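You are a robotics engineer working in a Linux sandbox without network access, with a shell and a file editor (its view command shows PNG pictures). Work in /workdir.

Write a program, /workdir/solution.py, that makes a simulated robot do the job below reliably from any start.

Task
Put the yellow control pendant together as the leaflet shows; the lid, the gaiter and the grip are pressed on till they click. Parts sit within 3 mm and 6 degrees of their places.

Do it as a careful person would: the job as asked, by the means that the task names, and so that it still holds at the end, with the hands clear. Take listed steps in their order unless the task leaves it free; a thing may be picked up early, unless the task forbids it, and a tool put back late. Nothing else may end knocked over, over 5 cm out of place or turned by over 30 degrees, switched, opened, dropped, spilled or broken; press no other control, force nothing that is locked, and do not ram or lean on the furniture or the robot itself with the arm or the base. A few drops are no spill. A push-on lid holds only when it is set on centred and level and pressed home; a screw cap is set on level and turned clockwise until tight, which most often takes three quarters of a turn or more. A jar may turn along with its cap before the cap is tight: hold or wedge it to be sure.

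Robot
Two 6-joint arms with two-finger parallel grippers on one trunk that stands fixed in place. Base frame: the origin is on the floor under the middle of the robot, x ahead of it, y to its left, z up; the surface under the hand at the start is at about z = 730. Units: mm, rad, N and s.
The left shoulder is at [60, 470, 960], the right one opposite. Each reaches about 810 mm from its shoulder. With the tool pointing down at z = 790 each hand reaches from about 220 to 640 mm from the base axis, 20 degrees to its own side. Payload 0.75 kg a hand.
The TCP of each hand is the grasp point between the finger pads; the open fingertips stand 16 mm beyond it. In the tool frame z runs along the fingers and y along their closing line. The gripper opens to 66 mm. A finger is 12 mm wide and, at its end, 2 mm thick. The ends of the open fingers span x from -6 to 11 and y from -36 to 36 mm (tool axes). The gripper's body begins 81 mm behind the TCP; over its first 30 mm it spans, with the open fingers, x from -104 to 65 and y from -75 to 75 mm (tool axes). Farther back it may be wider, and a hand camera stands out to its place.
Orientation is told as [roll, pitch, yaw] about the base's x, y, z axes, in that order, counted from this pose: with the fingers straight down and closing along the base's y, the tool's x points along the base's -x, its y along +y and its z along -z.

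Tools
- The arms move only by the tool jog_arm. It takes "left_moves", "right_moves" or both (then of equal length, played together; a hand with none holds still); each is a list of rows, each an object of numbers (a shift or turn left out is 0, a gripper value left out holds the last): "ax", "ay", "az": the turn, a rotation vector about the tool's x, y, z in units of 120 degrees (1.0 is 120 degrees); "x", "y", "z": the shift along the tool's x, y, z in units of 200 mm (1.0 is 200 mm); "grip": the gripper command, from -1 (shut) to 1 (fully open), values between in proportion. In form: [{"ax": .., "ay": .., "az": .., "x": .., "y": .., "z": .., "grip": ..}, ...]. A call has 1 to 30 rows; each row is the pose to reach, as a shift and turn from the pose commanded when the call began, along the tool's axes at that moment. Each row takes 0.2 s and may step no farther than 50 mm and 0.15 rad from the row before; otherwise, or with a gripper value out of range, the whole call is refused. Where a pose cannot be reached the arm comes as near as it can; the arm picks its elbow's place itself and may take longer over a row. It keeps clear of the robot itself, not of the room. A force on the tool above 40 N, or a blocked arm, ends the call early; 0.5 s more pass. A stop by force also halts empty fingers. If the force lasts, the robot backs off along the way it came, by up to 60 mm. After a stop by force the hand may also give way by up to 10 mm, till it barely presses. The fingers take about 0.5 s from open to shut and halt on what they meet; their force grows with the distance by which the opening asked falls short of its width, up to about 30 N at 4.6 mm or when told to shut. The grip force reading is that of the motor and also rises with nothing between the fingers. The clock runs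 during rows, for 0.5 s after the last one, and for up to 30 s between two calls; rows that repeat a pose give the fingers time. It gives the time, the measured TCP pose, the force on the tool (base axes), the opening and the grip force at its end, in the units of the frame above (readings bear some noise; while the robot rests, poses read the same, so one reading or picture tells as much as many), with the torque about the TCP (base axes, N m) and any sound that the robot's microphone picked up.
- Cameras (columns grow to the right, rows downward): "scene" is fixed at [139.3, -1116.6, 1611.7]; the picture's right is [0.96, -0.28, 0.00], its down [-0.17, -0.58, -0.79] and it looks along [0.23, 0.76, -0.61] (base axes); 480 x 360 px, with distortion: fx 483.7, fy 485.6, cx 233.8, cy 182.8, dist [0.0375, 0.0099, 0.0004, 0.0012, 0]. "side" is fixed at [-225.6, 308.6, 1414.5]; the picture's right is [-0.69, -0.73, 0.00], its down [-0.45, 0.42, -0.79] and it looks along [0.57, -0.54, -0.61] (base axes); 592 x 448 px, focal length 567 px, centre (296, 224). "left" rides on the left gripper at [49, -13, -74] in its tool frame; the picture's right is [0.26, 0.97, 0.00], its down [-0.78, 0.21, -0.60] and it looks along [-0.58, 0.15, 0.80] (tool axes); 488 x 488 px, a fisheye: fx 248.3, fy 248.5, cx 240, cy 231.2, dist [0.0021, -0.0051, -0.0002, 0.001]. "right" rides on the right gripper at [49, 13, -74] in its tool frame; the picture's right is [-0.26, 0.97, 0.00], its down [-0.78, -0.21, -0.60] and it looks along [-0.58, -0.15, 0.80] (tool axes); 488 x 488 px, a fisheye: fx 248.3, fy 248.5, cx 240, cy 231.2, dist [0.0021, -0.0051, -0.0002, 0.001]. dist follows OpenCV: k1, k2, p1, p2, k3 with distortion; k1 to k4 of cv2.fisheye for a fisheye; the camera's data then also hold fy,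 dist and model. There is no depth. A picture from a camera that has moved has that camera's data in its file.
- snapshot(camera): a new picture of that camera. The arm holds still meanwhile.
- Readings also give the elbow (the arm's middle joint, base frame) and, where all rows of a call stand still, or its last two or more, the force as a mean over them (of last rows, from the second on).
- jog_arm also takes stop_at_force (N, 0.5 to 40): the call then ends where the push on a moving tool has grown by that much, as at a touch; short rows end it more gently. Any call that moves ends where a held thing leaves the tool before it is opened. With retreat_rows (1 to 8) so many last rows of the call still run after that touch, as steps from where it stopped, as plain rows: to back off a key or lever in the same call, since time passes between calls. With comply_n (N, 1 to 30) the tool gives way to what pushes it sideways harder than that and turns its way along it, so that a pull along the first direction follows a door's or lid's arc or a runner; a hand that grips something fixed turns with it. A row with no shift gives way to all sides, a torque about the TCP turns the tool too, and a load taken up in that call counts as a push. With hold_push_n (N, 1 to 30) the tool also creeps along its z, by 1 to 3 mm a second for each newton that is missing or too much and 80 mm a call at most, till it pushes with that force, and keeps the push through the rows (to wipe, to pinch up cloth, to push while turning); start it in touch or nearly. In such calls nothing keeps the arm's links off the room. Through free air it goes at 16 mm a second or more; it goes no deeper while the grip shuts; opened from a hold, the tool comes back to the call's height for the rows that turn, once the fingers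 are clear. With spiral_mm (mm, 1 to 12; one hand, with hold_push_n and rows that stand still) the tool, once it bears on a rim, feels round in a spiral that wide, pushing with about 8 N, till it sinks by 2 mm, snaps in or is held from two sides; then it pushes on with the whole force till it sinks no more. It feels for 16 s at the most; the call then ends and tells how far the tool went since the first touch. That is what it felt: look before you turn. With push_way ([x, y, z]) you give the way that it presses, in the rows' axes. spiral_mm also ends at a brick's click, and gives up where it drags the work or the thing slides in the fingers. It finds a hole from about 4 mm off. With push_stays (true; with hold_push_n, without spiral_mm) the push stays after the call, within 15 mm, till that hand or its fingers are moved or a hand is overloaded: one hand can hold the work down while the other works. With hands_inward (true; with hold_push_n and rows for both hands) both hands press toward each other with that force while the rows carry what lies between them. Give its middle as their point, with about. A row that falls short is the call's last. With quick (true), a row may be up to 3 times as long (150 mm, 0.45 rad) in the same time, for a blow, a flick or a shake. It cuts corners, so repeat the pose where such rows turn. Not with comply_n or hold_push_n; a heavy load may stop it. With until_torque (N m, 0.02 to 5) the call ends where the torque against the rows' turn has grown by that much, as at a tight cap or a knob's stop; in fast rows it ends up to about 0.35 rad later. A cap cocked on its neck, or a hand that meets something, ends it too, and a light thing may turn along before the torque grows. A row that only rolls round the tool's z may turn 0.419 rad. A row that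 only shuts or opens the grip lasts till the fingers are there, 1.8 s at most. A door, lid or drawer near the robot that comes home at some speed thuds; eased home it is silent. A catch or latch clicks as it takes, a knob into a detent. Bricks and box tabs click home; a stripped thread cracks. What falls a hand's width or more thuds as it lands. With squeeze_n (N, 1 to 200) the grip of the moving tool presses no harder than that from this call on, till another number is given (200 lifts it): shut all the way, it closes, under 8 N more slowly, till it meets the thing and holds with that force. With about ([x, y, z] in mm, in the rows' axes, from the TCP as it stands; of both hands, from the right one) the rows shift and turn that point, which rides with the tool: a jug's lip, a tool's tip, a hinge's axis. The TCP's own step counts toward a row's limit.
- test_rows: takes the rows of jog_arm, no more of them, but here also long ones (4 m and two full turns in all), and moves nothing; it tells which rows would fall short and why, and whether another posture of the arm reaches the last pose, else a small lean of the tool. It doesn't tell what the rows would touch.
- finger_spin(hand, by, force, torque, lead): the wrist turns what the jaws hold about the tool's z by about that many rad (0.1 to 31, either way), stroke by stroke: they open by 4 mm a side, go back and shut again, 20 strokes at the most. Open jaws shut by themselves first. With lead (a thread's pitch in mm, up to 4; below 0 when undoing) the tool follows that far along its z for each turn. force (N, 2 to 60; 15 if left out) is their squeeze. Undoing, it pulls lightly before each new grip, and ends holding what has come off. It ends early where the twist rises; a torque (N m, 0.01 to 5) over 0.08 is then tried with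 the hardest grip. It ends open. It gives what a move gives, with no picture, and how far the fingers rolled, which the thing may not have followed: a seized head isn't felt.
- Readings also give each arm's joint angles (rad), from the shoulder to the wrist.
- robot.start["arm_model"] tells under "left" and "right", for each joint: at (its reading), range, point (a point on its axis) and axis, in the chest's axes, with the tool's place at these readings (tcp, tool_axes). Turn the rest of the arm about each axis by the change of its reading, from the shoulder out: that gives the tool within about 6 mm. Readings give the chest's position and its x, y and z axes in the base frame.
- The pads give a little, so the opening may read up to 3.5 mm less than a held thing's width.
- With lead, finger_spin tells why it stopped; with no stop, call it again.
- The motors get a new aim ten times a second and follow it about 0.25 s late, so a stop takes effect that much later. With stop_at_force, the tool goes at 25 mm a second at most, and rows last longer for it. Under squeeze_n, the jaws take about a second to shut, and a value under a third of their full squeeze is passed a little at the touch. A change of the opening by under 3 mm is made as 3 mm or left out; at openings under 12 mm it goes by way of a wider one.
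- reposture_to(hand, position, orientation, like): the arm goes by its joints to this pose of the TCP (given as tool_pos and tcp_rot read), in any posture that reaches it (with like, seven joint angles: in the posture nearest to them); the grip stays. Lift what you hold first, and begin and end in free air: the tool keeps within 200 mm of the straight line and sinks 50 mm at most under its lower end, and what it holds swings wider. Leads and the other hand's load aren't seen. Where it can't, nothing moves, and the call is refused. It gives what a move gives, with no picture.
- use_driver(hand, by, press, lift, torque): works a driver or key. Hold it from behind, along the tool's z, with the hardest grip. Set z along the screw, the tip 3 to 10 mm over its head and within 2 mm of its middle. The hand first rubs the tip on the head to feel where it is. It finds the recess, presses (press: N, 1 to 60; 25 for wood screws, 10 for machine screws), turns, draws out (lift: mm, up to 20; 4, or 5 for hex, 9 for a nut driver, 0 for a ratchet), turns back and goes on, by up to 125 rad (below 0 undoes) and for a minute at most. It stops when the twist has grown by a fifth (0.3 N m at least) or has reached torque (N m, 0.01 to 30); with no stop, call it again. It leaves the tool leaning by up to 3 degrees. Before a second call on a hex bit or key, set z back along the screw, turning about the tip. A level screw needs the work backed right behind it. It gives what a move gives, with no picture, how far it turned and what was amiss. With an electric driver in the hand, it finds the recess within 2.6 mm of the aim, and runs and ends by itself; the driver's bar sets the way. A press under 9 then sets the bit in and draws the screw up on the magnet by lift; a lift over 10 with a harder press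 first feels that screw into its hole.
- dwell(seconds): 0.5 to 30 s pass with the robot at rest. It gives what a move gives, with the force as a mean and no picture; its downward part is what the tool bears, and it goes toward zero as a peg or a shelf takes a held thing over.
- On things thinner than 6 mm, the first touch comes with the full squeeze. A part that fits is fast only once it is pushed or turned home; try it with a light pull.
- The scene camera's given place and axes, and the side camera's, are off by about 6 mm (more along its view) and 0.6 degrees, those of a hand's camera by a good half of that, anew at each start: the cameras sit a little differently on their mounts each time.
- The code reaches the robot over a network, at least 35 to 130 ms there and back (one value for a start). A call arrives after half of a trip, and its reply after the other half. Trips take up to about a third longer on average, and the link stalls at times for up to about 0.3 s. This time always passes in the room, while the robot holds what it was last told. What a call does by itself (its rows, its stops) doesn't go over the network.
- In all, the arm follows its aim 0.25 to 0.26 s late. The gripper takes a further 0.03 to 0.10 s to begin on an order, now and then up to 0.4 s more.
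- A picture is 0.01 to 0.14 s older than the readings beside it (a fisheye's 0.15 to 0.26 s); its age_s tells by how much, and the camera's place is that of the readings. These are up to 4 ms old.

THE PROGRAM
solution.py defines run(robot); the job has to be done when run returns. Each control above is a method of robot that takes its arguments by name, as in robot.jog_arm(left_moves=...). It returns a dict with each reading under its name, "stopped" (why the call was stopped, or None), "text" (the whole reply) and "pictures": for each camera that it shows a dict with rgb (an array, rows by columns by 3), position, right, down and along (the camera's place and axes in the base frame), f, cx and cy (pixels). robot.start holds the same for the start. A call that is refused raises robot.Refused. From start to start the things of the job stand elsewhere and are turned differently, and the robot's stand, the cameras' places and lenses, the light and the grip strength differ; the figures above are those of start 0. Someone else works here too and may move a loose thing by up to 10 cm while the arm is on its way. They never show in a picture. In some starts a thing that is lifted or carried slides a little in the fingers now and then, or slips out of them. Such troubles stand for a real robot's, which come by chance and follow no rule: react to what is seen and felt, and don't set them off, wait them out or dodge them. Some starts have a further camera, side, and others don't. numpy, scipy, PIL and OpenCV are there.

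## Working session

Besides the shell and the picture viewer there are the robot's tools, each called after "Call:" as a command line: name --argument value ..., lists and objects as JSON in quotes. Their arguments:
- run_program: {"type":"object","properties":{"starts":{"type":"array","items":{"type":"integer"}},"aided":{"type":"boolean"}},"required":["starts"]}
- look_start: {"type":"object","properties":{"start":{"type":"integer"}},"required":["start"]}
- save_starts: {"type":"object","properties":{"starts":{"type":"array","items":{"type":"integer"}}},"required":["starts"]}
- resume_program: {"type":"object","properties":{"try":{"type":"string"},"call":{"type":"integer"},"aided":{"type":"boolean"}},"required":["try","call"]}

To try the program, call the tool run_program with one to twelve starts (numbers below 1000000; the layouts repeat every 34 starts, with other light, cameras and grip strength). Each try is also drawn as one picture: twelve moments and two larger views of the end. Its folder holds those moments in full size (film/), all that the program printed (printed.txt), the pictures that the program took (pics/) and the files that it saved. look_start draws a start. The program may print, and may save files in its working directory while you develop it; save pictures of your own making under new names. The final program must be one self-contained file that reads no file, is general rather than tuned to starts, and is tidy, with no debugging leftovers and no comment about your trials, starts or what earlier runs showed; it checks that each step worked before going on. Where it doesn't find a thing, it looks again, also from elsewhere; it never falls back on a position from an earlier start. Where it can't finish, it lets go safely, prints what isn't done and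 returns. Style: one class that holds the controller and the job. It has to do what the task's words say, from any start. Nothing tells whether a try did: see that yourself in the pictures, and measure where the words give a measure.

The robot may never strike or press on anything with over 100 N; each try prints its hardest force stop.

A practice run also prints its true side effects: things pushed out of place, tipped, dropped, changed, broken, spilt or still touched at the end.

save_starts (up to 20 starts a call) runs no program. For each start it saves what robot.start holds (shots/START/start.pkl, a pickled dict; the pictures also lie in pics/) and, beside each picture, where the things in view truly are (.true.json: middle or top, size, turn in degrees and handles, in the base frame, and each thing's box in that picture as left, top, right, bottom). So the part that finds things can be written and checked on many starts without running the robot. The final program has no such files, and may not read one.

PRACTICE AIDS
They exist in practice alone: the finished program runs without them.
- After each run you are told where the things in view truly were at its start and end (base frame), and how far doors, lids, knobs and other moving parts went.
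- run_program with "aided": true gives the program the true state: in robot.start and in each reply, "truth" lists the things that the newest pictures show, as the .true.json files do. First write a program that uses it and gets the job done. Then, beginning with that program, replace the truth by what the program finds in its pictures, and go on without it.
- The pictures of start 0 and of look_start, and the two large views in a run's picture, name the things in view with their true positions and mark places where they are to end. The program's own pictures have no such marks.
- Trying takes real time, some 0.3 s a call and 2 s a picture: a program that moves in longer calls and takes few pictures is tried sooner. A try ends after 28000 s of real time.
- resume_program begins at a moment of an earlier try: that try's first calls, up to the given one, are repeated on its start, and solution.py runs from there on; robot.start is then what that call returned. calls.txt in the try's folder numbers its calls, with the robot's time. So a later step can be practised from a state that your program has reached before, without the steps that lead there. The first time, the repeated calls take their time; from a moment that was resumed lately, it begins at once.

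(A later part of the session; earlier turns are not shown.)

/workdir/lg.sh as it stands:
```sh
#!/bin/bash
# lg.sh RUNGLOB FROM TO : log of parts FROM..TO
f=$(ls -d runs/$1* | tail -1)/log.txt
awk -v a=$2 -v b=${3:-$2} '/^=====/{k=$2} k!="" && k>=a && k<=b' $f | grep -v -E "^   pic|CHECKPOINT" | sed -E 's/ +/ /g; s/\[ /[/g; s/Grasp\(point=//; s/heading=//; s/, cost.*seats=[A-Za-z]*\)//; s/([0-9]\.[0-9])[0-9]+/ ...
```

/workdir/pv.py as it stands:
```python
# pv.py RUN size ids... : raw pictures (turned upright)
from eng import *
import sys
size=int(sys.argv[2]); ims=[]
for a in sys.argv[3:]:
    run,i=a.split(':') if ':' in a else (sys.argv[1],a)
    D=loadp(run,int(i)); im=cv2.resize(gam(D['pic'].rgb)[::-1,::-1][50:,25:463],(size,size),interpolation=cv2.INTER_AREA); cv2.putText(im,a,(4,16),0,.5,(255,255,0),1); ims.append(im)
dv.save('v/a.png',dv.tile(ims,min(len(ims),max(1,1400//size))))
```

```bash
cd /workdir; ./lg.sh 055_start315 7 | grep -v -E "travel|glance|locate case" | cut -c1-200 | tail -130
```

```text
[1326.4] step 1.1 [0.1 0.7 0.8] [-0.5 -1.5 5.7] 53.4 [0.2 7.0 2.1]
[1334.5] touch [0.1 -0.6 0.1] [0.3 0.3 1.4]
[1335.4] touch [0.4 -0.6 -0.6] [-0.1 -1.1 3.8]
[1336.4] touch [0.5 -0.6 -0.6] [-1. -1.7 6.3]
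[1338.0] press 12 [0.1 0.0 -0.1] [-2.1 -1. 2.0] [-0.9 -1.3 17.9] 38.4
[1339.5] press 20 [0.0 0.1 -0.2] [-0.2 -0.9 4.0] [-0.9 -2.2 24.2] 38.2
[1341.1] press 26 [-0.1 0.0 -0.4 ] [1.8 -0.9 3.9] [0.4 -1.2 27.7] 38.1
[1342.6] press 31 [-0.1 0.1 -0.9 ] [-0.1 0.0 2.9] [1.7 0.7 35.5] 38.2
[1344.2] press 35 [-0.2 0.1 -0.9 ] [1.8 0.0 3.9] [1.8 0.3 36.2] 38.2
 STOP 727 stopped in row 3 (right hand): the force on the tool passed its limit at 42 N (the readings are from after the stop); the commanded pose is 
[1345.2] press 50 [-0.3 -0.1 -0.1] [3.9 4.1 3.7] [-0.5 -1.3 3. ] 38.2
[1345.2] eased [-0.3 -0.1 -0.1] [-0.5 -1.3 3. ]
 MOVED pendant lid [421.0, -121.0, 793.0] -92.0 180 -> [420.0, -119.0, 782.0] -93.0 180
[1348.7] SEAT lid 1 0.8 0.8 [-1.2 -0.4 0.1 -1.1 -7.7 -1.3] 1.7 TRUE [-1. -0.1 3.2] yaw 0 tilt 180 at [420.0, -119.0, 782.0]
[1348.7] TROUBLE the lid lies askew TRUE [-1. -0.1 3.2] yaw 0 tilt 180 at [420.0, -119.0, 782.0]
[1348.7] PLAN lid right 0.5 (0, 0, 6.3) 54 0.8 None
[1359.2] locate lid 0.8 0.8 [-0.9 0.0 0.6 0.6 2.7 -1.4]
[1366.5] at grasp [-1.2 -0.5 -0.7] [-0.6 0.1 1. ]
[1367.8] closed 53.4 29.5 [-1.1 -0.6 -1.2] [0.1 -0.5 2.0]
[1369.2] load 0.7 True [0.1 -0.0 -0.0 0.3 11.6 -4.3] 53.4
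[1371.5] load 0.7 True [0.2 0. 0.1 -0.9 0.4 -0.4] 53.4
[1383.4] load 0.7 True [-0.0 -0.0 -0.0 -1.3 -0.3 0.2] 53.4
[1396.0] lined up [-0.2 0.3 13.2 ] [2.4 2.7 -8.2]
[1397.0] down 9 [-0.1 0.4 10.3] [-0.3 -0.8 0.8] 53.4
[1398.0] step 1.1 [-0.9 0.2 7.6] [0.9 0. 0. ] 53.4 [0.1 -0.6 3.9 ]
[1399.0] step 0 [-2.1 -1.3 6.5] [-2.1 -0.9 -0.1] 53.4 [3.8 -4.9 1.8]
[1399.9] step 0 [0.0 0.3 6.5] [-0.1 0. 0.1] 53.4 [-3.6 4.3 0.7 ]
[1400.9] step 1.1 [-0.0 0.3 6.3] [-0.3 -0.6 -0.1] 53.4 [-3.7 4.3 0.6]
[1401.8] step 1.1 [0. 0.3 4.8] [-1.2 -0.7 -0.2] 53.4 [-0.7 4.1 -1.3]
[1402.8] step 1.1 [-0.2 0.4 3.4] [-0.5 -0.4 0.5] 53.4 [-0.7 4.1 -1.4]
[1403.7] step 1.1 [-0.0 0.4 2.3] [-0.6 -0.5 0.1] 53.4 [-0.7 4.0 -1.5 ]
[1404.7] step 1.1 [0.3 0.8 2.0] [-0.6 -0.3 1.2] 53.4 [-2.7 6.1 -1.5]
[1405.6] step 1.1 [0.5 0.9 1.8 ] [0.6 -0.9 2. ] 53.4 [-4.6 8.2 -1.6]
[1406.6] step 1.1 [0.5 0.9 1.7 ] [-2.8 -3.2 3.8] 53.4 [-4.6 8.2 -1.6]
[1414.7] touch [1.2 -1.1 1.1] [0.1 0.3 1.5]
[1415.7] touch [0.9 -1.4 -1.2] [-1.4 -0.8 2.8]
[1416.6] touch [0.9 -1.4 -1.3 ] [-0.9 -1.9 6.1]
[1418.2] press 12 [-0. 0.1 -0.2] [0.0 -0.0 1.9] [-0.2 -0.7 16.6] 38.2
[1419.7] press 20 [0.2 0.1 -0.4 ] [2.0 -0.0 2. ] [0.3 -0.5 25.9] 38.5
[1421.3] press 26 [-0.0 0.2 -0.1] [2.1 -0.0 2. ] [1.1 0.1 30.7] 38.2
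 WIDTH 778 right 38.2 -> 37.9 0.0 t 1422.8
[1422.8] press 31 [-0.2 0.2 -0.3] [0.1 -0.0 3.9] [0. 0.2 30.9] 37.9
[1424.4] press 35 [-0.2 0.2 -0.4] [0.1 -0.0 3.9] [2. -0.1 37.3] 38.1
 STOP 780 stopped in row 3 (right hand): the force on the tool passed its limit at 42 N (the readings are from after the stop); the commanded pose is 
 WIDTH 780 right 38.1 -> 38.5 0.7 t 1425.5
[1425.5] press 50 [-0.1 0.1 0.2] [-1.9 -3.0 2.9 ] [-1.5 -1.9 6.7] 38.5
[1425.5] eased [-0.1 0.1 0.2] [-1.5 -1.9 6.7]
 MOVED pendant lid [421.0, -120.0, 795.0] -93.0 180 -> [420.0, -118.0, 782.0] -93.0 180
[1429.0] SEAT lid 1 0.8 0.8 [-1.4 0.2 0.6 2.2 3.3 3.3] 1.8 TRUE [-2. -0.1 3.2] yaw 0 tilt 180 at [420.0, -118.0, 782.0]
[1429.0] TROUBLE the lid lies askew TRUE [-2. -0.1 3.2] yaw 0 tilt 180 at [420.0, -118.0, 782.0]
[1429.0] PLAN lid right 0.5 (0, 0, 6.3) 54 0.3 None
[1433.2] locate lid 0.8 0.8 [-0.2 0.1 0.1 0.6 -2.8 -2.1]
[1454.6] at grasp [0.7 -1.3 1.0] [-0.4 0.8 1.9]
[1455.5] at grasp [-0.1 -1.3 -0.1] [0.7 0.4 0.1]
[1457.3] closed 53.5 30.1 [-0.4 -1.2 -1.3] [0.4 -0.3 4.6]
[1458.6] load 0.7 True [0.2 -0.0 0.2 -1.7 2.6 -2.3 ] 53.4
[1460.9] load 0.8 True [0.0 -0.0 0.0 -0.5 0.0 -0.3 ] 53.4
[1468.3] load 0.7 True [-0.0 -0.0 -0.0 -1.1 -0.2 0.1] 53.4
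[1483.2] lined up [0.4 0.5 12.3] [0.1 0.5 -5.5 ]
[1484.2] down 9 [0.9 1.0 10.4] [0.1 -0.3 3.4] 53.4
[1485.1] step 0 [-1.2 -1.3 6.9] [1.1 -0.1 -1. ] 53.4 [0.2 1.5 2.8]
[1486.0] step 0 [-2.0 -1.9 5.9] [-2.7 -2.3 -0.5] 53.4 [5.0 -1.6 2.9]
[1487.0] step 1.1 [-1.6 -1.1 4.7] [-1.7 -2.5 -0.3] 53.4 [4.2 1.2 -1.1]
[1488.0] step 1.1 [0.9 1.4 4.7] [-1.7 -0.3 0.5] 53.4 [-8.2 11.9 -0.2]
[1488.9] step 1.1 [0.7 1.5 3.1] [0.5 0.8 0. ] 53.4 [-11.1 16.1 1.5]
[1489.9] step 1.1 [0.6 1.4 2.7] [2. 1.2 1.2] 53.4 [-11.1 16.0 1.4]
[1490.8] step 1.1 [0.6 1.2 2.6] [0.2 0.4 1.2] 53.4 [-11.1 16.0 1.4]
[1491.8] step 1.1 [0.6 1.2 2.4] [-0.6 -0.2 0.8] 53.4 [-11.1 16.0 1.4]
[1492.7] step 1.1 [0.6 1.3 2.2] [-0.5 -1.1 4. ] 53.4 [-11.2 16.0 1.4]
[1500.8] touch [0.5 -0.4 0.9] [0.7 0.8 1.5]
[1501.8] touch [0.5 -0.6 -0.4] [0.2 -0.1 1. ]
[1502.7] touch [0.6 -0.4 -1.3] [0.1 1.1 1.8]
[1503.7] touch [0.7 -0.3 -1.4] [0.4 -1.4 6. ]
[1505.2] press 12 [0.0 0.1 -0.2] [0.9 -2.0 -0.0] [1.1 0.9 17.5] 38.4
 WIDTH 834 right 38.4 -> 37.9 0.1 t 1506.8
[1506.8] press 20 [-0.2 0.0 -0.4] [-0.9 -2.0 1.9] [1.3 0.3 22.4] 37.9
[1508.3] press 26 [-0.4 0.1 -0.8] [-0.9 -2.0 1.8] [0.8 -0.5 26. ] 37.9
[1509.9] press 31 [-0.4 0.0 -0.9] [-2.9 -3.0 3.8] [2.1 0.7 31.3] 37.9
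[1511.4] press 35 [-0.3 -0.1 -1.0] [-3.8 -3.0 5.8 ] [3.2 2.2 38.6] 37.9
 STOP 838 stopped in row 3 (right hand): the force on the tool passed its limit at 43 N (the readings are from after the stop); the commanded pose is 
 WIDTH 838 right 37.9 -> 38.4 0.2 t 1512.5
[1512.5] press 50 [-0.5 -0.1 -0.1] [-3.9 -7.0 5.7] [-1. -0.5 4.4] 38.4
[1512.5] eased [-0.5 -0.1 -0.1] [-1. -0.5 4.4]
 MOVED pendant lid [421.0, -121.0, 794.0] -93.0 180 -> [420.0, -118.0, 782.0] -93.0 180
[1516.0] SEAT lid 1 0.9 0.9 [-2.1 -0.1 0.9 -0.5 -1.5 -4.1] 2.5 TRUE [-2. -0.1 3.2] yaw 0 tilt 180 at [420.0, -118.0, 782.0]
[1521.1] SEAT lid 2 0.9 0.9 [-2.0 -0.1 0.5 3.8 -0.3 -3.0] 2.2 TRUE [-2. -0.1 3.2] yaw 0 tilt 180 at [420.0, -118.0, 782.0]
[1528.2] SEAT lid 3 0.8 0.9 [-1.8 -0.1 0.5 7.8 0.2 -3.3] 2.0 TRUE [-2. -0.1 3.2] yaw 0 tilt 180 at [420.0, -118.0, 782.0]
[1528.2] TROUBLE the lid lies askew TRUE [-2. -0.1 3.2] yaw 0 tilt 180 at [420.0, -118.0, 782.0]
[1528.2] PLAN lid right 0.5 (0, 0, 6.3) 54 0.5 None
[1534.2] locate lid 0.8 0.8 [0.3 -0.4 -0.4 -0.0 1.9 0.0]
[1548.3] at grasp [1.0 1.7 0.6] [0.4 0.5 -0.2]
[1550.2] closed 53.4 30.0 [0.3 1.7 -0.7] [-0.0 -0.2 6.1]
[1551.5] load 0.7 True [0.3 -0.0 0.6 -0.2 1.0 3.9] 53.4
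[1553.8] load 0.6 True [-1.2 0.0 -3.5 -0.8 -4.8 -1.6] 53.4
[1561.1] load 0.7 True [-0.1 -0.0 -0.4 0.7 3.7 -1.1] 53.4
[1561.1] lined up [0.1 0.2 12.9 ] [-1.5 6.4 -5.5 ]
[1562.8] down 9 [0.7 0.6 9.7] [-0.3 -0.8 -0.3] 53.4
[1563.8] step 0 [1. 0.1 9.6] [1. 0.3 0.3] 53.4 [-6.1 5.7 4.3]
[1564.7] step 0 [-0.5 -0.5 9.4] [0.1 0.3 -1. ] 53.4 [-2.4 0.3 0.3]
[1565.7] step 0 [-0.6 -0.6 9.2] [-0.4 -0.4 0.4] 53.4 [-3.6 -1.6 0.2]
[1566.6] step 0 [0.3 0.0 8.8 ] [0.8 1.3 -0.6] 53.4 [-6.4 1.2 -4.7]
[1567.6] step 1.1 [0.6 0.4 8.4] [0.2 -0.5 -0.1] 53.4 [-8.3 3.3 -4.8]
[1568.5] step 0 [-1.4 -0.5 7.3] [-1.1 -0.7 0.2] 53.4 [-2.8 -3.7 0.1]
[1569.5] step 0 [0.8 -0.2 7.0] [0.4 -0.2 0.1] 53.4 [-4.2 5.4 0.1]
[1570.5] step 0 [0.5 -0.3 6.9] [-0.7 -0.4 -0.5] 53.4 [-4.3 3.4 2.1]
[1571.4] step 0 [-1.3 0.1 6.9] [-1.2 -2. -0.5] 53.4 [-4.8 -4.4 5.0]
[1572.3] step 1.1 [0.1 -0.4 5.9] [-1. -0.5 0.3] 53.4 [-2.4 2.4 4.1 ]
[1573.3] step 1.1 [0.5 -0.0 5.6] [-0.9 -0.4 -0.5] 53.4 [-4.4 3.4 2.0]
[1574.2] step 1.1 [1.0 0.6 5.0] [0.1 0.1 0.1] 53.4 [-8.2 7.4 -2.0]
[1575.2] step 1.1 [0.6 0.3 3.9 ] [0. 0.4 0.4] 53.4 [-8.3 7.4 -2.1]
[1576.2] step 1.1 [0.6 0.2 3. ] [1. 1. -0.8] 53.4 [-8.3 7.3 -2.2]
[1577.1] step 1.1 [0.7 0.2 1.0] [0.8 0.6 0.6] 53.4 [-8.3 7.2 -2.3]
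[1578.1] step 1.1 [0.7 0.1 0.6 ] [0.5 0.5 0.9] 53.4 [-8.4 7.2 -2.4]
[1579.0] step 1.1 [0.7 0.1 0.8 ] [-1.3 -1.4 4.3] 53.4 [-8.4 7.2 -2.4]
[1589.3] touch [-1.2 0.5 0.8] [0.5 0.1 0.6]
[1590.2] touch [-1.7 -0.0 -0.3] [0.3 0.1 2.3]
[1591.2] touch [-1.7 -0.0 -0.4] [-0.1 -1.4 7.5]
[1592.7] press 12 [-0.0 -0.0 -0.1] [-2.0 2.0 -0.9] [0.1 -0.9 17.4] 38.1
[1594.3] press 20 [-0. -0.0 -0.4 ] [-1.9 1.0 0.9] [0.6 0.3 25.3] 38.2
 WIDTH 895 right 38.2 -> 37.9 0.0 t 1595.8
[1595.8] press 26 [-0.3 0.2 -0.6] [-3.8 1. 2.9] [0.8 0.4 28.2] 37.9
[1597.4] press 31 [-0.3 0.2 -0.7] [-3.8 1. 2.9] [1.7 0.3 34.7] 37.9
 STOP 897 stopped in row 5 (right hand): the force on the tool passed its limit at 41 N (the readings are from after the stop); the commanded pose is 
 WIDTH 897 right 37.9 -> 38.5 0.6 t 1599.2
[1599.2] press 35 [-0.2 0.1 -0.1] [-6. -3.0 2.8] [-0.6 -1.2 3.1] 38.5
[1599.2] eased [-0.2 0.1 -0.1] [-0.6 -1.2 3.1]
 MOVED pendant lid [420.0, -121.0, 794.0] -93.0 180 -> [420.0, -121.0, 782.0] -92.0 180
[1602.7] SEAT lid 1 0.8 0.8 [1. 0.5 0.5 0.9 3.9 2.9 ] 1.4 TRUE [1. 0.1 3.2] yaw 1 tilt 180 at [420.0, -121.0, 782.0]
[1602.7] TROUBLE the lid lies askew TRUE [1. 0.1 3.2] yaw 1 tilt 180 at [420.0, -121.0, 782.0]
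Stopped: test drop 7, the lid slipped out of the fingers, the lid lies askew. Not fitted: lid, gaiter, collar, grip
```

```bash
cd /workdir && grep -h "find case" runs/055_start*/log.txt | cut -c1-90 | awk '{printf "%s %s | ", $1,$4} END {print ""}'; grep -B12 -A6 "not where it was" runs/055_start313/log.txt | cut -c1-170
```

```text
[13.4] 0.636 | [138.8] 0.555 | [372.0] 0.69 | [672.3] 0.456 | [836.0] 0.469 | [1028.8] 0.195 | [1050.1] 0.343 | [1199.2] 0.0903 | [1220.2] 0.275 | [1250.0] 0.356 | [1388.0] 0.316 | [1526.6] 0.301 | [1660.5] 0.269 | [1681.6] 0.222 | [1711.9] 0.218 | [13.6] 0.503 | [128.8] 0.391 | [202.2] 0.5 | [531.5] 0.466 | [861.3] 0.335 | [1028.6] 0.312 | [1348.7] 0.424 | [1570.8] 0 | [1591.9] 0.285 | [1622.5] 0.343 | [1868.0] 0.312 | [2157.8] 0.435 | [2319.0] 0.32 | [14.3] 0.553 | [134.4] 0.501 | [370.6] 0.566 | [621.0] 0.362 | [780.3] 0.417 | [972.6] 0.326 | [1118.2] 0.227 | [1139.8] 0.387 | [1810.1] 0.295 | [1831.1] 0.378 | [1993.7] 0.33 | [2114.4] 0.232 | [2135.5] 0.341 | [14.6] 0.579 | [139.8] 0.624 | [387.2] 0.657 | [648.5] 0.387 | [807.8] 0.481 | [993.2] 0.367 | [1140.4] 0.246 | [1161.3] 0.233 | [13.9] 0.409 | [138.9] 0.564 | [382.4] 0.674 | [656.6] 0.404 | [811.2] 0.438 | [983.8] 0.306 | [1189.9] 0.0793 | [1211.7] 0.316 | [1365.5] 0.353 | [1528.0] 0.349 | [1667.5] 0.0754 | [1689.0] 0.215 | [1719.8] 0.274 | [14.2] 0.634 | [125.6] 0.544 | [405.7] 0.612 | [685.0] 0.361 | [864.0] 0.453 | [1081.1] 0.528 | [1356.1] 0.272 | [1378.2] 0.25 | [1410.0] 0.326 | [1639.4] 0.251 | [1661.3] 0.329 | [1825.1] 0.328 | [1965.3] 0.384 | 
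[171.2] PLAN slot grommet right -0.274 (0, 0, 4.5) 15 9.98 None
[171.2] travel right [277.28   6.49 789.72] 1 30.0
   pic 30 call 82
[180.5] locate slot grommet 0.823 0.823 [-0.61 -0.12 -0.06 -0.15 -0.4  -4.07]
[190.2] at grasp [-0.44  1.05  0.35] [-0.5 -3.7  0.6]
[191.8] closed 13.5 20.1 [-0.38  2.16 -0.16] [-0.36 -1.95  0.51]
   pic 31 call 91
[193.2] load 0.941 True [-0.52 -0.6   0.14  6.23  2.34 12.01] 13.5
[193.2] travel right [314.13 -65.66 813.01] 2 30.0
   pic 32 call 93
[197.5] load 0.731 True [-0.09 -0.14 -0.19 -1.18 -0.45 -1.78] 13.5
[197.5] locate case 0.461 0.595 [19.22 -2.42 -0.63 -2.39  2.24  1.57]
[197.5] TROUBLE the case is not where it was TRUE [-17.3   0.5  35.2] yaw -1 tilt 1 at [322.0, -68.0, 800.0]
[197.5] travel right [407.18 -97.26 938.61] 1 30.0
   pic 33 call 95
[202.2] find case 0.5 err [-7.  3.  0.] yaw -0 tilt 0/0
[202.2] travel right [388.56 -93.52 938.61] 1 30.0
   pic 34 call 97
[204.3] travel right [277.19 -31.96 775.85] 1 30.0
```

```bash
cd /workdir && grep -h "find case" runs/055_start*/log.txt | awk '{$1="";$2="";$3=""; print}' | sort -n | cut -c1-60 | head -40 | paste - - ; cat slips.py; python slips.py 2>&1 | tail -30; sed -n '/^LID = /,/^GAITER/p' src/e_shapes.py; grep -n "class Kind" -A95 src/e_shapes.py
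```

```text
   0 None	   0.0754 err [ 2. -56. 0.] yaw 0 tilt 0/0
   0.0793 err [60. 75. -0.] yaw 89 tilt 0/0	   0.0903 err [63. 69. -0.] yaw -90 tilt 0/0
   0.195 err [ 3. 6. -0.] yaw 0 tilt 0/0	   0.215 err [-2. 6. 1.] yaw 1 tilt 0/0
   0.218 err [ 7. -2. 0.] yaw 0 tilt 0/0	   0.222 err [ 4. -4. -0.] yaw 0 tilt 0/0
   0.227 err [0. 1. 0.] yaw 1 tilt 0/0	   0.232 err [-0. 1. 0.] yaw 1 tilt 0/0
   0.233 err [ 2. -6. -0.] yaw 0 tilt 0/0	   0.246 err [-2. -6. -0.] yaw 0 tilt 0/0
   0.25 err [-1. 5. -1.] yaw 0 tilt 0/0	   0.251 err [-1. -1. 1.] yaw -0 tilt 0/0
   0.269 err [ 4. -3. 1.] yaw -0 tilt 0/0	   0.272 err [-1. -1. -0.] yaw -0 tilt 0/0
   0.274 err [-2. 7. 1.] yaw 0 tilt 0/0	   0.275 err [ 5. -4. -0.] yaw 0 tilt 0/0
   0.285 err [-8. -0. -0.] yaw -0 tilt 0/0	   0.295 err [-0. 1. 1.] yaw 1 tilt 0/0
   0.301 err [ 3. -4. 1.] yaw -0 tilt 0/0	   0.306 err [-2. 6. 0.] yaw 1 tilt 0/0
   0.312 err [-6. 3. -0.] yaw -0 tilt 0/0	   0.312 err [-7. 3. 0.] yaw -1 tilt 0/0
   0.316 err [ 1. 4. -0.] yaw 1 tilt 0/0	   0.316 err [ 4. -4. 1.] yaw 0 tilt 0/0
   0.32 err [-7. 3. 1.] yaw -0 tilt 0/0	   0.326 err [-2. 2. 0.] yaw -0 tilt 0/0
   0.326 err [0. 1. 0.] yaw 1 tilt 0/0	   0.328 err [-1. -1. 1.] yaw -0 tilt 0/0
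   0.329 err [-2. -1. -0.] yaw -0 tilt 0/0	   0.33 err [0. 1. 1.] yaw 1 tilt 0/0
   0.335 err [-7. 2. 0.] yaw -1 tilt 0/0	   0.341 err [-4. 1. 0.] yaw 1 tilt 0/0
   0.343 err [ 4. -3. -0.] yaw 0 tilt 0/0	   0.343 err [-5. 10. -0.] yaw -1 tilt 0/0
   0.349 err [-2. 6. 1.] yaw 1 tilt 0/0	   0.353 err [-2. 5. 1.] yaw 1 tilt 0/0
   0.356 err [ 2. -1. 1.] yaw -0 tilt 0/0	   0.361 err [-1. -0. 0.] yaw -0 tilt 0/0
import glob,re,sys
for f in sorted(glob.glob('runs/%s*/log.txt'%sys.argv[1])):
    L=open(f).read().splitlines(); t0=0
    for i,l in enumerate(L):
        m=re.match(r'\[([\d.]+)\] (closed|SLIP)(.*)',l)
        if m and m[2]=='closed': t0=float(m[1])
        elif m:
            mv=[x for x in L[i:i+40] if 'MOVED' in x][:1]
            print(f[5:17],'%.1f'%(float(m[1])-t0),re.sub(' +',' ',m[3]),mv and mv[0].split('->')[1])
Traceback (most recent call last):
  File "/workdir/slips.py", line 2, in <module>
    for f in sorted(glob.glob('runs/%s*/log.txt'%sys.argv[1])):
                                                 ~~~~~~~~^^^
IndexError: list index out of range
LID = Kind(
    "lid",
    [box(YELLOW, (-93, 93), (-27, 27), (6.8, LID_FACE), [(KEYS - 12, 0, 9.5), (KEYS + 12, 0, 9.5), (STICK, 0, 11)]),
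     Round(YELLOW, 14, (LID_FACE, 15.5), STICK, bore=11)],
    1, [*(Grasp((x, 0, 6.3), heading, 54, abs(x) / 100) for x in (0, -30, 30) for heading in ACROSS),
        *(Grasp((x, 0, 6.3), heading, 54, 0.7, False) for x in (-60, 60) for heading in ACROSS),
        *(Grasp((STICK, 0, 11.8), k * np.pi / 4, 28, 1.0, False) for k in range(8))], 30,
    arrival=72, hover=13, entry=7, clicks=True)
GAITER = Kind(
117:class Kind:
118-    """A kind of thing; it looks the same after a turn by a whole circle divided by its symmetry.
119-
120-    Heights above its seat: it comes in at arrival, is lined up at hover, meets the work at entry and is let go at drop.
121-    Pictures must agree by sure for it to count as found, and by proof for it to count as seated.
122-    """
123-    name: str
124-    solids: list
125-    symmetry: int = 1
126-    grasps: tuple = ()
127-    squeeze: float = 15.0
128-    arrival: float = 0.0
129-    hover: float = 0.0
130-    entry: float = 0.0
131-    drop: float = 0.0
132-    tolerance: float = 3.2
133-    clicks: bool = False
134-    soft: bool = False
135-    sure: float = 0.3
136-    proof: float = 0.0
137-    rests: tuple = (0,)
138-    spread: tuple = ON_TABLE
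139-    falls: tuple = ()
140-
141-    def __post_init__(self):
142-        self.points = skin(self.solids, 9)
143-        self.turns = [frame(yaw=2 * np.pi * k / self.symmetry) for k in range(self.symmetry)]
144-        self.height = max(solid.high[2] for solid in self.solids)
145-        inner = lifted(grid(self.points.min(0), self.points.max(0), 9).reshape(-1, 2), self.height / 2)
146-        self.bulk = np.vstack([self.points, inner[Delaunay(self.points[:, :2]).find_simplex(inner[:, :2]) >= 0]])
147-
148-    def laid(self, tipped):
149-        """The pose over the table of the part when it is tipped in some way."""
150-        return shifted(tipped, -apply(tipped, self.points)[:, 2].min() * UP)
151-
152-    def laid_like(self, pose):
153-        """Poses over the table, in several directions, in which the part is tipped as it is in some pose."""
154-        return [self.laid(frame(axes=pose[:3, :3], yaw=k * np.pi / 3)) for k in range(6)]
155-
156-    def loose_holds(self, pose, depth):
157-        """Holds that reach so far past the middle of a small part, from all sides and however it lies; narrow ones are best."""
158-        holds, floor = [], (self.points @ pose[2, :3]).min()
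159-        for yaw, sway, tilt in product(np.arange(24) * np.pi / 12, SWAYS, TILTS) if np.ptp(self.points, axis=0).max() < 52 else ():
160-            axes = pose[:3, :3].T @ about_z(yaw) @ turn([sway, 0, 0]) @ about_y(tilt) @ TOOL_DOWN
161-            points = self.points @ axes
162-            middle, width = axes @ (points.min(0) + points.max(0)) / 2, np.ptp(points[:, 1])
163-            tool = frame(middle, axes) @ frame(depth * UP - FINGERTIP)
164-            if width < OPEN - 8 and (apply(tool, finger_points(round(width + 5))) @ pose[2, :3]).min() > floor + 0.5:
165-                holds.append(Hold(Grasp(middle, yaw, width, seats=False), tool, width / 3 + tilt ** 2 + 3 * sway ** 2))
166-        return holds
167-
168-    def turned_like(self, pose, other):
169-        """Of the poses that look the same as one, the nearest to another."""
170-        pose = min((pose @ turn for turn in self.turns), key=lambda same: norm(gap(same, other)[3:]))
171-        return pose @ frame(yaw=gap(pose, other)[5]) if self.symmetry == ROUND else pose
172-
173-    def apart(self, pose, seat):
174-        """How far the farthest of its points lies beside or above its place in a seat."""
175-        misses = apply(self.turned_like(pose, seat), self.points) - apply(seat, self.points)
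176-        return np.linalg.norm(np.maximum(misses, [-np.inf, -np.inf, 0]), axis=1).max()
177-
178-
179-CASE = Kind("case", case_shape(), 2, spread=(3, 3, 1, 0.004, 0.004, 0.03))
180-GROMMET = Kind(
181-    "slot grommet",
182-    [box(BLACK, (-3.4, 3.4), (-8.1, 8.1), (0.6, 17.6)),
183-     *(box(BLACK, (k * 3.4, k * 7.45), (-12, 12), (0.6, 17.6)) for k in (-1, 1))],
184-    2, [Grasp((0, 0, 4.5), 0, 15), Grasp((0, 0, 8.5), 0, 15, 0.2), Grasp((0, 0, 4.5), np.pi / 2, 24, 0.6, False)], 20,
185-    arrival=36, hover=25, entry=18, sure=0.45, falls=[Fall(90, (0, 0, 9), 0, 15), Fall(90, (0, 0, 9), np.pi / 2, 24)])
186-DAMPER = Kind(
187-    "damper ring", [Round(RED, 8, (0, 11.7)), Round(BLACK, 3.5, (11.7, 11.75))],
188-    ROUND, [Grasp((0, 0, 3.5), 0, 16), Grasp((0, 0, 7), 0, 16, 1.0, False)], 5,
189-    arrival=44, hover=31, entry=26.5, drop=14, soft=True, falls=[Fall(90, (0, 0, 6), 0, 16)])
190-BOARD = Kind(
191-    "joystick board",
192-    [box(GREEN, (-71, 71), (-18, 18), (0, 2.1), [(-POST, 0, 3.8), (POST, 0, 3.8)]),
193-     box(BLACK, (STICK - 11, STICK + 11), (-10.8, 10.8), (2.1, 14)), Round(MIRROR, 4, (14, 75), STICK),
194-     *walls(WHITE, (26.6, 16.5), (23.7, 13.6), (2.1, 6), KEYS), *(Round(GOLD, 5.9, (2.1, 2.3), KEYS + x) for x in (-12, 12))],
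195-    1, [*(Grasp((STICK, 0, 5.5), heading, 22) for heading in ALONG + ACROSS),
196-        *(Grasp((STICK, 0, 35), k * np.pi / 4, 8, 1.5, False, TILTS + STEEP) for k in range(8))], 30,
197-    arrival=36, hover=23, entry=14.5, sure=0.25, rests=(5,), spread=(5, 5, 5, 0.16, 0.16, 0.1),
198-    falls=[Fall(101, (STICK, 0, 26), heading, 8) for heading in ALONG])
199-KEYPAD = Kind(
200-    "keypad",
201-    [box(GREY, (-23.4, 23.4), (-13.4, 13.4), (0.5, 4)), *(Round(GREY, (7.85, 7.55), (4, 27), x) for x in (-12, 12))],
202-    2, [*(Grasp((12, 0, 15.5), heading, 16) for heading in ACROSS), Grasp((0, 0, 15.5), 0, 40, 0.5, False)], 15,
203-    arrival=80, hover=7.5, entry=4, sure=0.25, proof=0.55, falls=[Fall(102.6, (0, 0, 17), 0, 40)])
204-GASKET = Kind(
205-    "gasket", walls(BLUE, (93, 27), (89.2, 23.2), (1, 3.2)),
206-    2, [*(Grasp((x, 0, 0.5), heading, 54, x / 80) for x in (0, 35, 70) for heading in ACROSS),
207-        *(Grasp((91.1, 0, 0.5), heading, 3.8, 1.5, False) for heading in ALONG),
208-        *(Grasp((0, 25.1, 0.5), heading, 3.8, 1.5, False) for heading in ACROSS)], 10,
209-    arrival=72, hover=72, entry=4, tolerance=2.4, soft=True, sure=0.4, rests=(12, 0), spread=(5, 5, 3, 0.02, 0.02, 0.06))
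210-LID = Kind(
211-    "lid",
212-    [box(YELLOW, (-93, 93), (-27, 27), (6.8, LID_FACE), [(KEYS - 12, 0, 9.5), (KEYS + 12, 0, 9.5), (STICK, 0, 11)]),
```

```bash
cd /workdir && awk '/===== 7/,0' runs/055_start315/log.txt | grep -E "pic |SLIP|TROUBLE|MOVED|examine|PLAN|suspect|WIDTH|closed|travel" | cut -c1-150 | sed -n 1,75p
```

```text
[1111.4] PLAN lid right 0.789 (0, 0, 6.3) 54 9.96 None
[1111.4] travel right [269.99  76.73 787.17] 1 30.0
   pic 130 call 604
[1132.2] closed 53.4 29.7 [ 0.94  1.48 -0.17] [-1.43 -4.    0.82]
   pic 131 call 615
[1133.6] travel right [ 348.36 -120.56  866.09] 1 30.0
[1136.8] TROUBLE test drop 7 TRUE [-190.7 -163.2  -13.8] yaw -9 tilt 0 at [267.0, 79.0, 765.0]
[1136.8] travel right [ 401.68 -144.02  931.79] 1 30.0
   pic 132 call 618
[1140.4] travel right [ 330. -330.  950.] 1 30.0
[1143.5] travel left [519.13 150.39 937.17] 1 30.0
   pic 133 call 621
[1146.3] travel left [302.75 133.53 937.17] 1 30.0
   pic 134 call 623
[1148.8] travel left [330. 300. 950.] 1 30.0
[1151.0] travel right [ 276.18 -139.38  931.79] 1 30.0
   pic 135 call 626
[1153.4] travel right [ 506.76 -148.39  928.43] 1 30.0
   pic 136 call 628
[1155.8] travel right [ 519.22 -431.59  931.79] 1 30.0
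   pic 137 call 630
[1158.7] travel right [ 270.42 -413.52  931.79] 1 30.0
   pic 138 call 632
[1161.3] travel right [ 330. -330.  950.] 1 30.0
[1166.0] travel left [401.14 225.74 937.17] 1 30.0
   pic 139 call 635
[1168.2] travel left [543.17  73.6  921.68] 1 30.0
   pic 140 call 637
[1170.8] travel left [221.16  24.4  937.17] 1 30.0
   pic 141 call 639
[1174.0] travel left [330. 300. 950.] 1 30.0
[1177.0] travel right [425.39 -53.18 931.79] 1 30.0
   WIDTH 641 right 53.4 -> 0.0 23.4 t 1180.6
[1180.6] SLIP lid [424.88 -53.23 948.14]
[1183.5] TROUBLE the lid slipped out of the fingers TRUE [210.4 -78.1 154.2] yaw -86 tilt 9 at [331.0, -326.0, 933.0]
[1183.5] travel right [409.76 -71.61 931.79] 1 30.0
   MOVED pendant lid [331.0, -326.0, 933.0] -179.0 9 -> [508.0, -92.0, 740.0] -100.0 169
   pic 142 call 645
[1186.7] suspect lid 0.897 0.661 err [-2. -8. -3.] yaw -1 tilt 11/169
[1186.7] travel right [ 512.17 -155.64  795.31] 1 30.0
   pic 143 call 647
[1193.2] travel right [471.47 -65.86 834.38] 1 21.0
   pic 144 call 649
[1199.3] travel right [ 498.28 -118.76  813.81] 1 30.0
   pic 145 call 651
[1203.2] examine lid 0.677 err [-3. -7. -2.] yaw -1 tilt 11/169
[1203.2] PLAN lid right 1.1 (0, 0, 6.3) 54 21.0 None
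[1203.2] travel right [ 506.97 -104.97  789.56] 1 30.0
   pic 146 call 653
[1235.9] closed 53.4 29.9 [ 3.39  3.44 -1.4 ] [-2.84 -2.51  2.27]
   pic 147 call 665
[1237.3] travel right [ 347.93 -126.63  864.4 ] 2 30.0
   WIDTH 666 right 53.4 -> 0.0 14.0 t 1240.6
[1240.6] SLIP lid [ 349.68 -126.68  866.5 ]
[1243.5] TROUBLE the lid slipped out of the fingers TRUE [-27.3  80.7 -18.8] yaw -7 tilt 168 at [502.0, -97.0, 760.0]
[1243.5] travel right [ 334.73 -145.2   931.79] 1 30.0
   MOVED pendant lid [502.0, -97.0, 760.0] -100.0 168 -> [348.0, -120.0, 742.0] -82.0 170
   pic 148 call 670
[1248.5] suspect lid 0.865 0.85 err [-1. -6. -2.] yaw -1 tilt 10/170
[1248.5] travel right [ 387.63 -162.56  834.17] 1 30.0
   pic 149 call 672
[1253.9] travel right [323.12 -91.57 808.19] 2 26.8
   pic 150 call 674
[1260.0] travel right [ 339.69 -152.01  814.72] 1 30.0
   pic 151 call 676
[1264.2] examine lid 0.719 err [-1. -6. -2.] yaw -1 tilt 9/170
[1264.2] PLAN lid right 1.38 (0, 0, 6.3) 54 9.32 None
[1264.2] travel right [ 344.98 -127.35  798.  ] 1 30.0
   pic 152 call 678
[1292.5] closed 53.4 30.1 [ 0.07  0.76 -0.6 ] [-0.91 -1.16  1.99]
   pic 153 call 689
[1293.9] travel right [ 348.09 -123.07  864.9 ] 1 30.0
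   pic 154 call 691
   pic 155 call 696
   MOVED pendant lid [421.0, -121.0, 793.0] -92.0 180 -> [420.0, -119.0, 782.0] -93.0 180
```

```bash
cd /workdir && python slips.py '0[345]' | cut -c1-120 | sort -k4,4 -s | awk '{print}' | grep -v -E "^(037|049)" | cut -c1-110; ls -d runs/0[345]*/ | grep -v -E "037|049" | wc -l
```

```text
033_start114 41.1  gaiter [ 414.34 -207.77 858.69]  [420.0, -195.0, 801.0] -107.0 0
035_start120 13.5  gasket [ 533.77 -280.89 770.07]  [443.0, -273.0, 732.0] 0.0 0
035_start120 3.9  gasket [ 471.29 -239.45 894.47]  [444.0, -269.0, 732.0] -4.0 0
035_start120 5.0  lid [ 427.6 -150.64 863.29]  [422.0, -78.0, 745.0] -103.0 3
035_start120 238.1  gaiter [ 513.42 -135.43 827.94] []
038_start132 32.0  gasket [ 418.83 -166.36 830.27]  [406.0, -165.0, 778.0] 87.0 1
039_start136 3.6  collar [ 305.51 -183.84 876.87]  [304.0, -183.0, 734.0] -88.0 0
039_start136 3.1  collar [ 306.77 -182.27 843.02]  [308.0, -180.0, 734.0] -90.0 0
047_start218 7.7  gaiter [ 525.52 -223.06 910.36]  [571.0, -264.0, 743.0] -63.0 114
047_start221 25.0  lid [ 545.21 -110.34 803.17]  [542.0, -186.0, 791.0] -27.0 6
053_start278 3.1  keypad [ 470.2 -357.65 872.56]  [462.0, -377.0, 744.0] 72.0 0
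053_start302 9.8  lid [ 347.13 -165.55 862.71]  [336.0, -162.0, 738.0] -87.0 0
054_start308 5.2  lid [ 452.18 -112.14 865.06]  [467.0, -115.0, 744.0] -90.0 21
054_start325 4.1  gasket [ 411.45 -107.68 871.47]  [328.0, -77.0, 739.0] 114.0 167
054_start325 9.8  gasket [ 289.18 -110.6 893.76]  [350.0, -88.0, 763.0] 131.0 144
054_start325 19.8  lid [ 413.92 -113.53 810.17]  [410.0, -115.0, 788.0] 117.0 8
055_start314 19.0  lid [ 478.91 -187.04 814.79]  [476.0, -156.0, 776.0] 89.0 26
055_start314 13.1  lid [ 479.67 -174.82 790.83]  [483.0, -119.0, 752.0] 71.0 0
055_start315 4.7  lid [ 349.68 -126.68 866.5 ]  [348.0, -120.0, 742.0] -82.0 170
055_start359 13.9  gasket [ 408.99 -108.9 857.85]  [413.0, -114.0, 779.0] -63.0 4
055_start359 8.7  lid [ 346.16 -139.32 864.01]  [348.0, -134.0, 740.0] 117.0 7
053_start287 3.0  lid [204.85 -1.25 841.2 ]  [188.0, 35.0, 738.0] -81.0 0
053_start287 3.1  lid [216.7 -3.41 840.07]  [215.0, 32.0, 738.0] -71.0 0
053_start287 3.1  lid [223.92 -7.28 845.94]  [196.0, 36.0, 738.0] -73.0 0
051_start253 4.0  lid [253.42 -21.7 799.17]  [219.0, 22.0, 738.0] -62.0 0
051_start253 4.0  lid [275.8 -32. 801.18]  [239.0, 4.0, 738.0] -44.0 0
046_start210 1.9  gasket [318.38 -38.37 780.71]  [321.0, -35.0, 732.0] -165.0 0
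039_start138 1.5  lid [329.77 89.65 785.39]  [332.0, 97.0, 738.0] -91.0 0
054_start325 4.3  gasket [337.83 -87.25 891.95]  [350.0, -88.0, 763.0] 131.0 144
047_start216 3.2  gasket [343.81 51.26 857.01]  [350.0, 53.0, 732.0] -90.0 0
039_start153 3.6  lid [353.04 49.51 863.74]  [317.0, 71.0, 738.0] -98.0 0
054_start310 7.3  lid [371.99 -77.5 887.31]  [339.0, -36.0, 744.0] -155.0 21
055_start313 8.3  gaiter [394.02 -34.67 914.49]  [417.0, 23.0, 743.0] 119.0 114
035_start119 1.5  gasket [399.62 -3.39 778.55] []
035_start119 2.7  gasket [400.38 -4.6 779.01] []
035_start119 1.6  gasket [402.9 -4.24 774.87]  [398.0, 0.0, 732.0] -89.0 0
035_start119 1.5  gasket [405.6 -2.33 779.81]  [398.0, 0.0, 732.0] -89.0 0
055_start313 29.2  lid [422.53 -74.02 804.32]  [429.0, -76.0, 780.0] -4.0 0
055_start315 48.4  lid [424.88 -53.23 948.14]  [508.0, -92.0, 740.0] -100.0 169
047_start221 7.8  gasket [473.41 -88.57 878.82]  [433.0, -19.0, 751.0] -152.0 26
035_start120 4.3  gasket [487.04 -56.79 882.79]  [410.0, 104.0, 740.0] -86.0 13
055_start313 1.4  gasket [498.66 119.32 791.58]  [453.0, 25.0, 732.0] 0.0 0
031_start110 1.5  joystick board [472.29 155.54 796.6 ]  [439.0, 189.0, 767.0] -122.0 0
040_start183 4.6  joystick board [ 523.77 -141.6 824.87]  [446.0, -38.0, 767.0] -98.0 0
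031_start107 4.1  slot grommet [272.87 -79.67 837.53]  [248.0, -87.0, 739.0] -71.0 0
031_start108 4.9  slot grommet [344.78 -48.15 839.93] []
047_start218 3.2  slot grommet [ 321.5 -178.7 838.77]  [307.0, -187.0, 739.0] -38.0 0
055_start313 3.8  slot grommet [289.11 -34.89 832.07]  [299.0, -43.0, 737.0] 36.0 90
047_start225 19.1  damper ring [513.32 -52.93 797.6 ]  [511.0, -51.0, 753.0] 117.0 90
048_start225 3.5  damper ring [343.11 0.78 793.12] []
054_start309 14.7  damper ring [405.13 -72.07 799.11]  [395.0, -79.0, 753.0] -107.0 90
112
```

```bash
cd /workdir && python pv.py 055_start315 340 130 143 149 152 && echo ok
```

```text
ok
```

View /workdir/v/a.png

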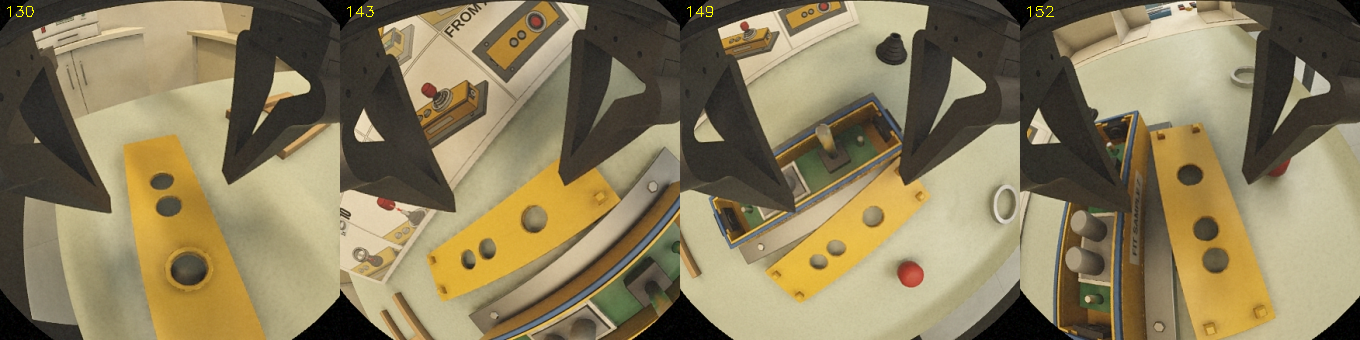

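```bash
cd /workdir && for r in 054_start325 055_start314 055_start313; do echo "== $r"; grep -B11 -E "SLIP lid" runs/$r/log.txt | cut -c1-175 | sed -e 's/  */ /g'; done
```

```text
== 054_start325
[1158.4] at grasp [1.12 0.54 0.99] [-1. -1.7 1.4]
[1159.4] at grasp [ 1.24 0.55 -0.19] [-0.2 -2.4 1.1]
[1160.7] closed 53.4 28.1 [ 1.04 0.46 -0.58] [-0.79 -2.85 1.37]
 pic 124 call 591
[1162.1] load 0.792 True [ 0.36 0.13 0.42 0.46 -4.96 -1.34] 53.4
[1162.1] travel right [ 350.83 -144.17 864.32] 2 30.0
 pic 125 call 593
[1168.3] load 0.773 True [-0.06 0.01 -0.08 0.77 0.55 0.1 ] 53.4
[1168.3] locate case 0.717 0.717 [-0.59 -0.78 1.21 -0.1 0.9 3.54]
 STOP 599 stopped in row 7 (right hand): the held thing left the tool; the commanded pose is now the measured one
 WIDTH 599 right 53.4 -> 0.0 21.6 t 1180.5
[1180.5] SLIP lid [ 413.92 -113.53 810.17]
== 055_start314
 pic 148 call 629
[1214.1] load 0.852 True [-1.3 0.34 0.75 -1.24 3.5 0.14] 53.4
[1214.1] travel right [ 408.51 -184.62 864.07] 1 30.0
 pic 149 call 631
[1217.0] load 0.768 True [-0.01 -0.03 -0.12 -0.18 -1.39 1.3 ] 53.4
[1217.0] locate case 0.833 0.833 [-0.07 4.26 1.17 -2.05 -0.81 -0.94]
 pic 150 call 636
[1224.7] load 0.826 True [-0. 0.05 0.1 -0.54 0.62 -0.35] 53.4
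[1224.7] locate case 0.481 0.481 [-0.07 -0.91 1.92 0.57 2.55 2.09]
 STOP 639 stopped in row 4 (right hand): the held thing left the tool; the commanded pose is now the measured one
 WIDTH 639 right 53.4 -> 0.0 23.1 t 1231.7
[1231.7] SLIP lid [ 478.91 -187.04 814.79]
--
 MOVED damper ring [482.0, -244.0, 752.0] -39.0 0 -> [481.0, -244.0, 753.0] -39.0 4
 MOVED rubber keypad [476.0, -156.0, 776.0] 89.0 26 -> [478.0, -157.0, 775.0] 89.0 15
 MOVED joystick board [467.0, -181.0, 795.0] -91.0 25 -> [473.0, -181.0, 796.0] -91.0 15
 pic 155 call 658
[1273.3] load 0.829 True [-1.27 -0.49 0.17 -3.28 7.04 3.35] 53.4
[1273.3] travel right [ 412.74 -175.81 867.46] 2 30.0
 pic 156 call 660
[1276.7] load 0.843 True [ 0.07 -0.02 0.03 -2.49 -0.67 -0.6 ] 53.4
[1276.7] locate case 0.735 0.735 [-0.66 0.32 -1.99 1.27 0.61 -2.15]
 STOP 664 stopped in row 9 (right hand): the held thing left the tool; the commanded pose is now the measured one
 WIDTH 664 right 53.1 -> 16.8 33.0 t 1285.0
[1285.0] SLIP lid [ 479.67 -174.82 790.83]
== 055_start313
 pic 193 call 847
[1694.9] load 0.813 True [-0.73 -0.31 0.49 1.34 2.63 -0.57] 53.5
[1694.9] travel right [ 421.63 -136.13 864.17] 1 30.0
 pic 194 call 849
[1697.3] load 0.787 True [ 0.08 0.02 -0.01 -1.15 1.1 -0.82] 53.5
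[1697.3] locate case 0.143 0.743 [-0.89 -6.62 0.84 -0.25 -0.71 1.7 ]
 pic 195 call 856
[1710.2] load 0.804 True [-0.12 -0.02 0.01 1.69 -0.8 0.69] 53.5
[1710.2] locate case 0.474 0.474 [-1.55 -0.08 0.15 0.49 2.07 -0.66]
 STOP 861 stopped in row 9 (right hand): the held thing left the tool; the commanded pose is now the measured one
 WIDTH 861 right 53.5 -> 0.0 19.3 t 1722.7
[1722.7] SLIP lid [422.53 -74.02 804.32]
```

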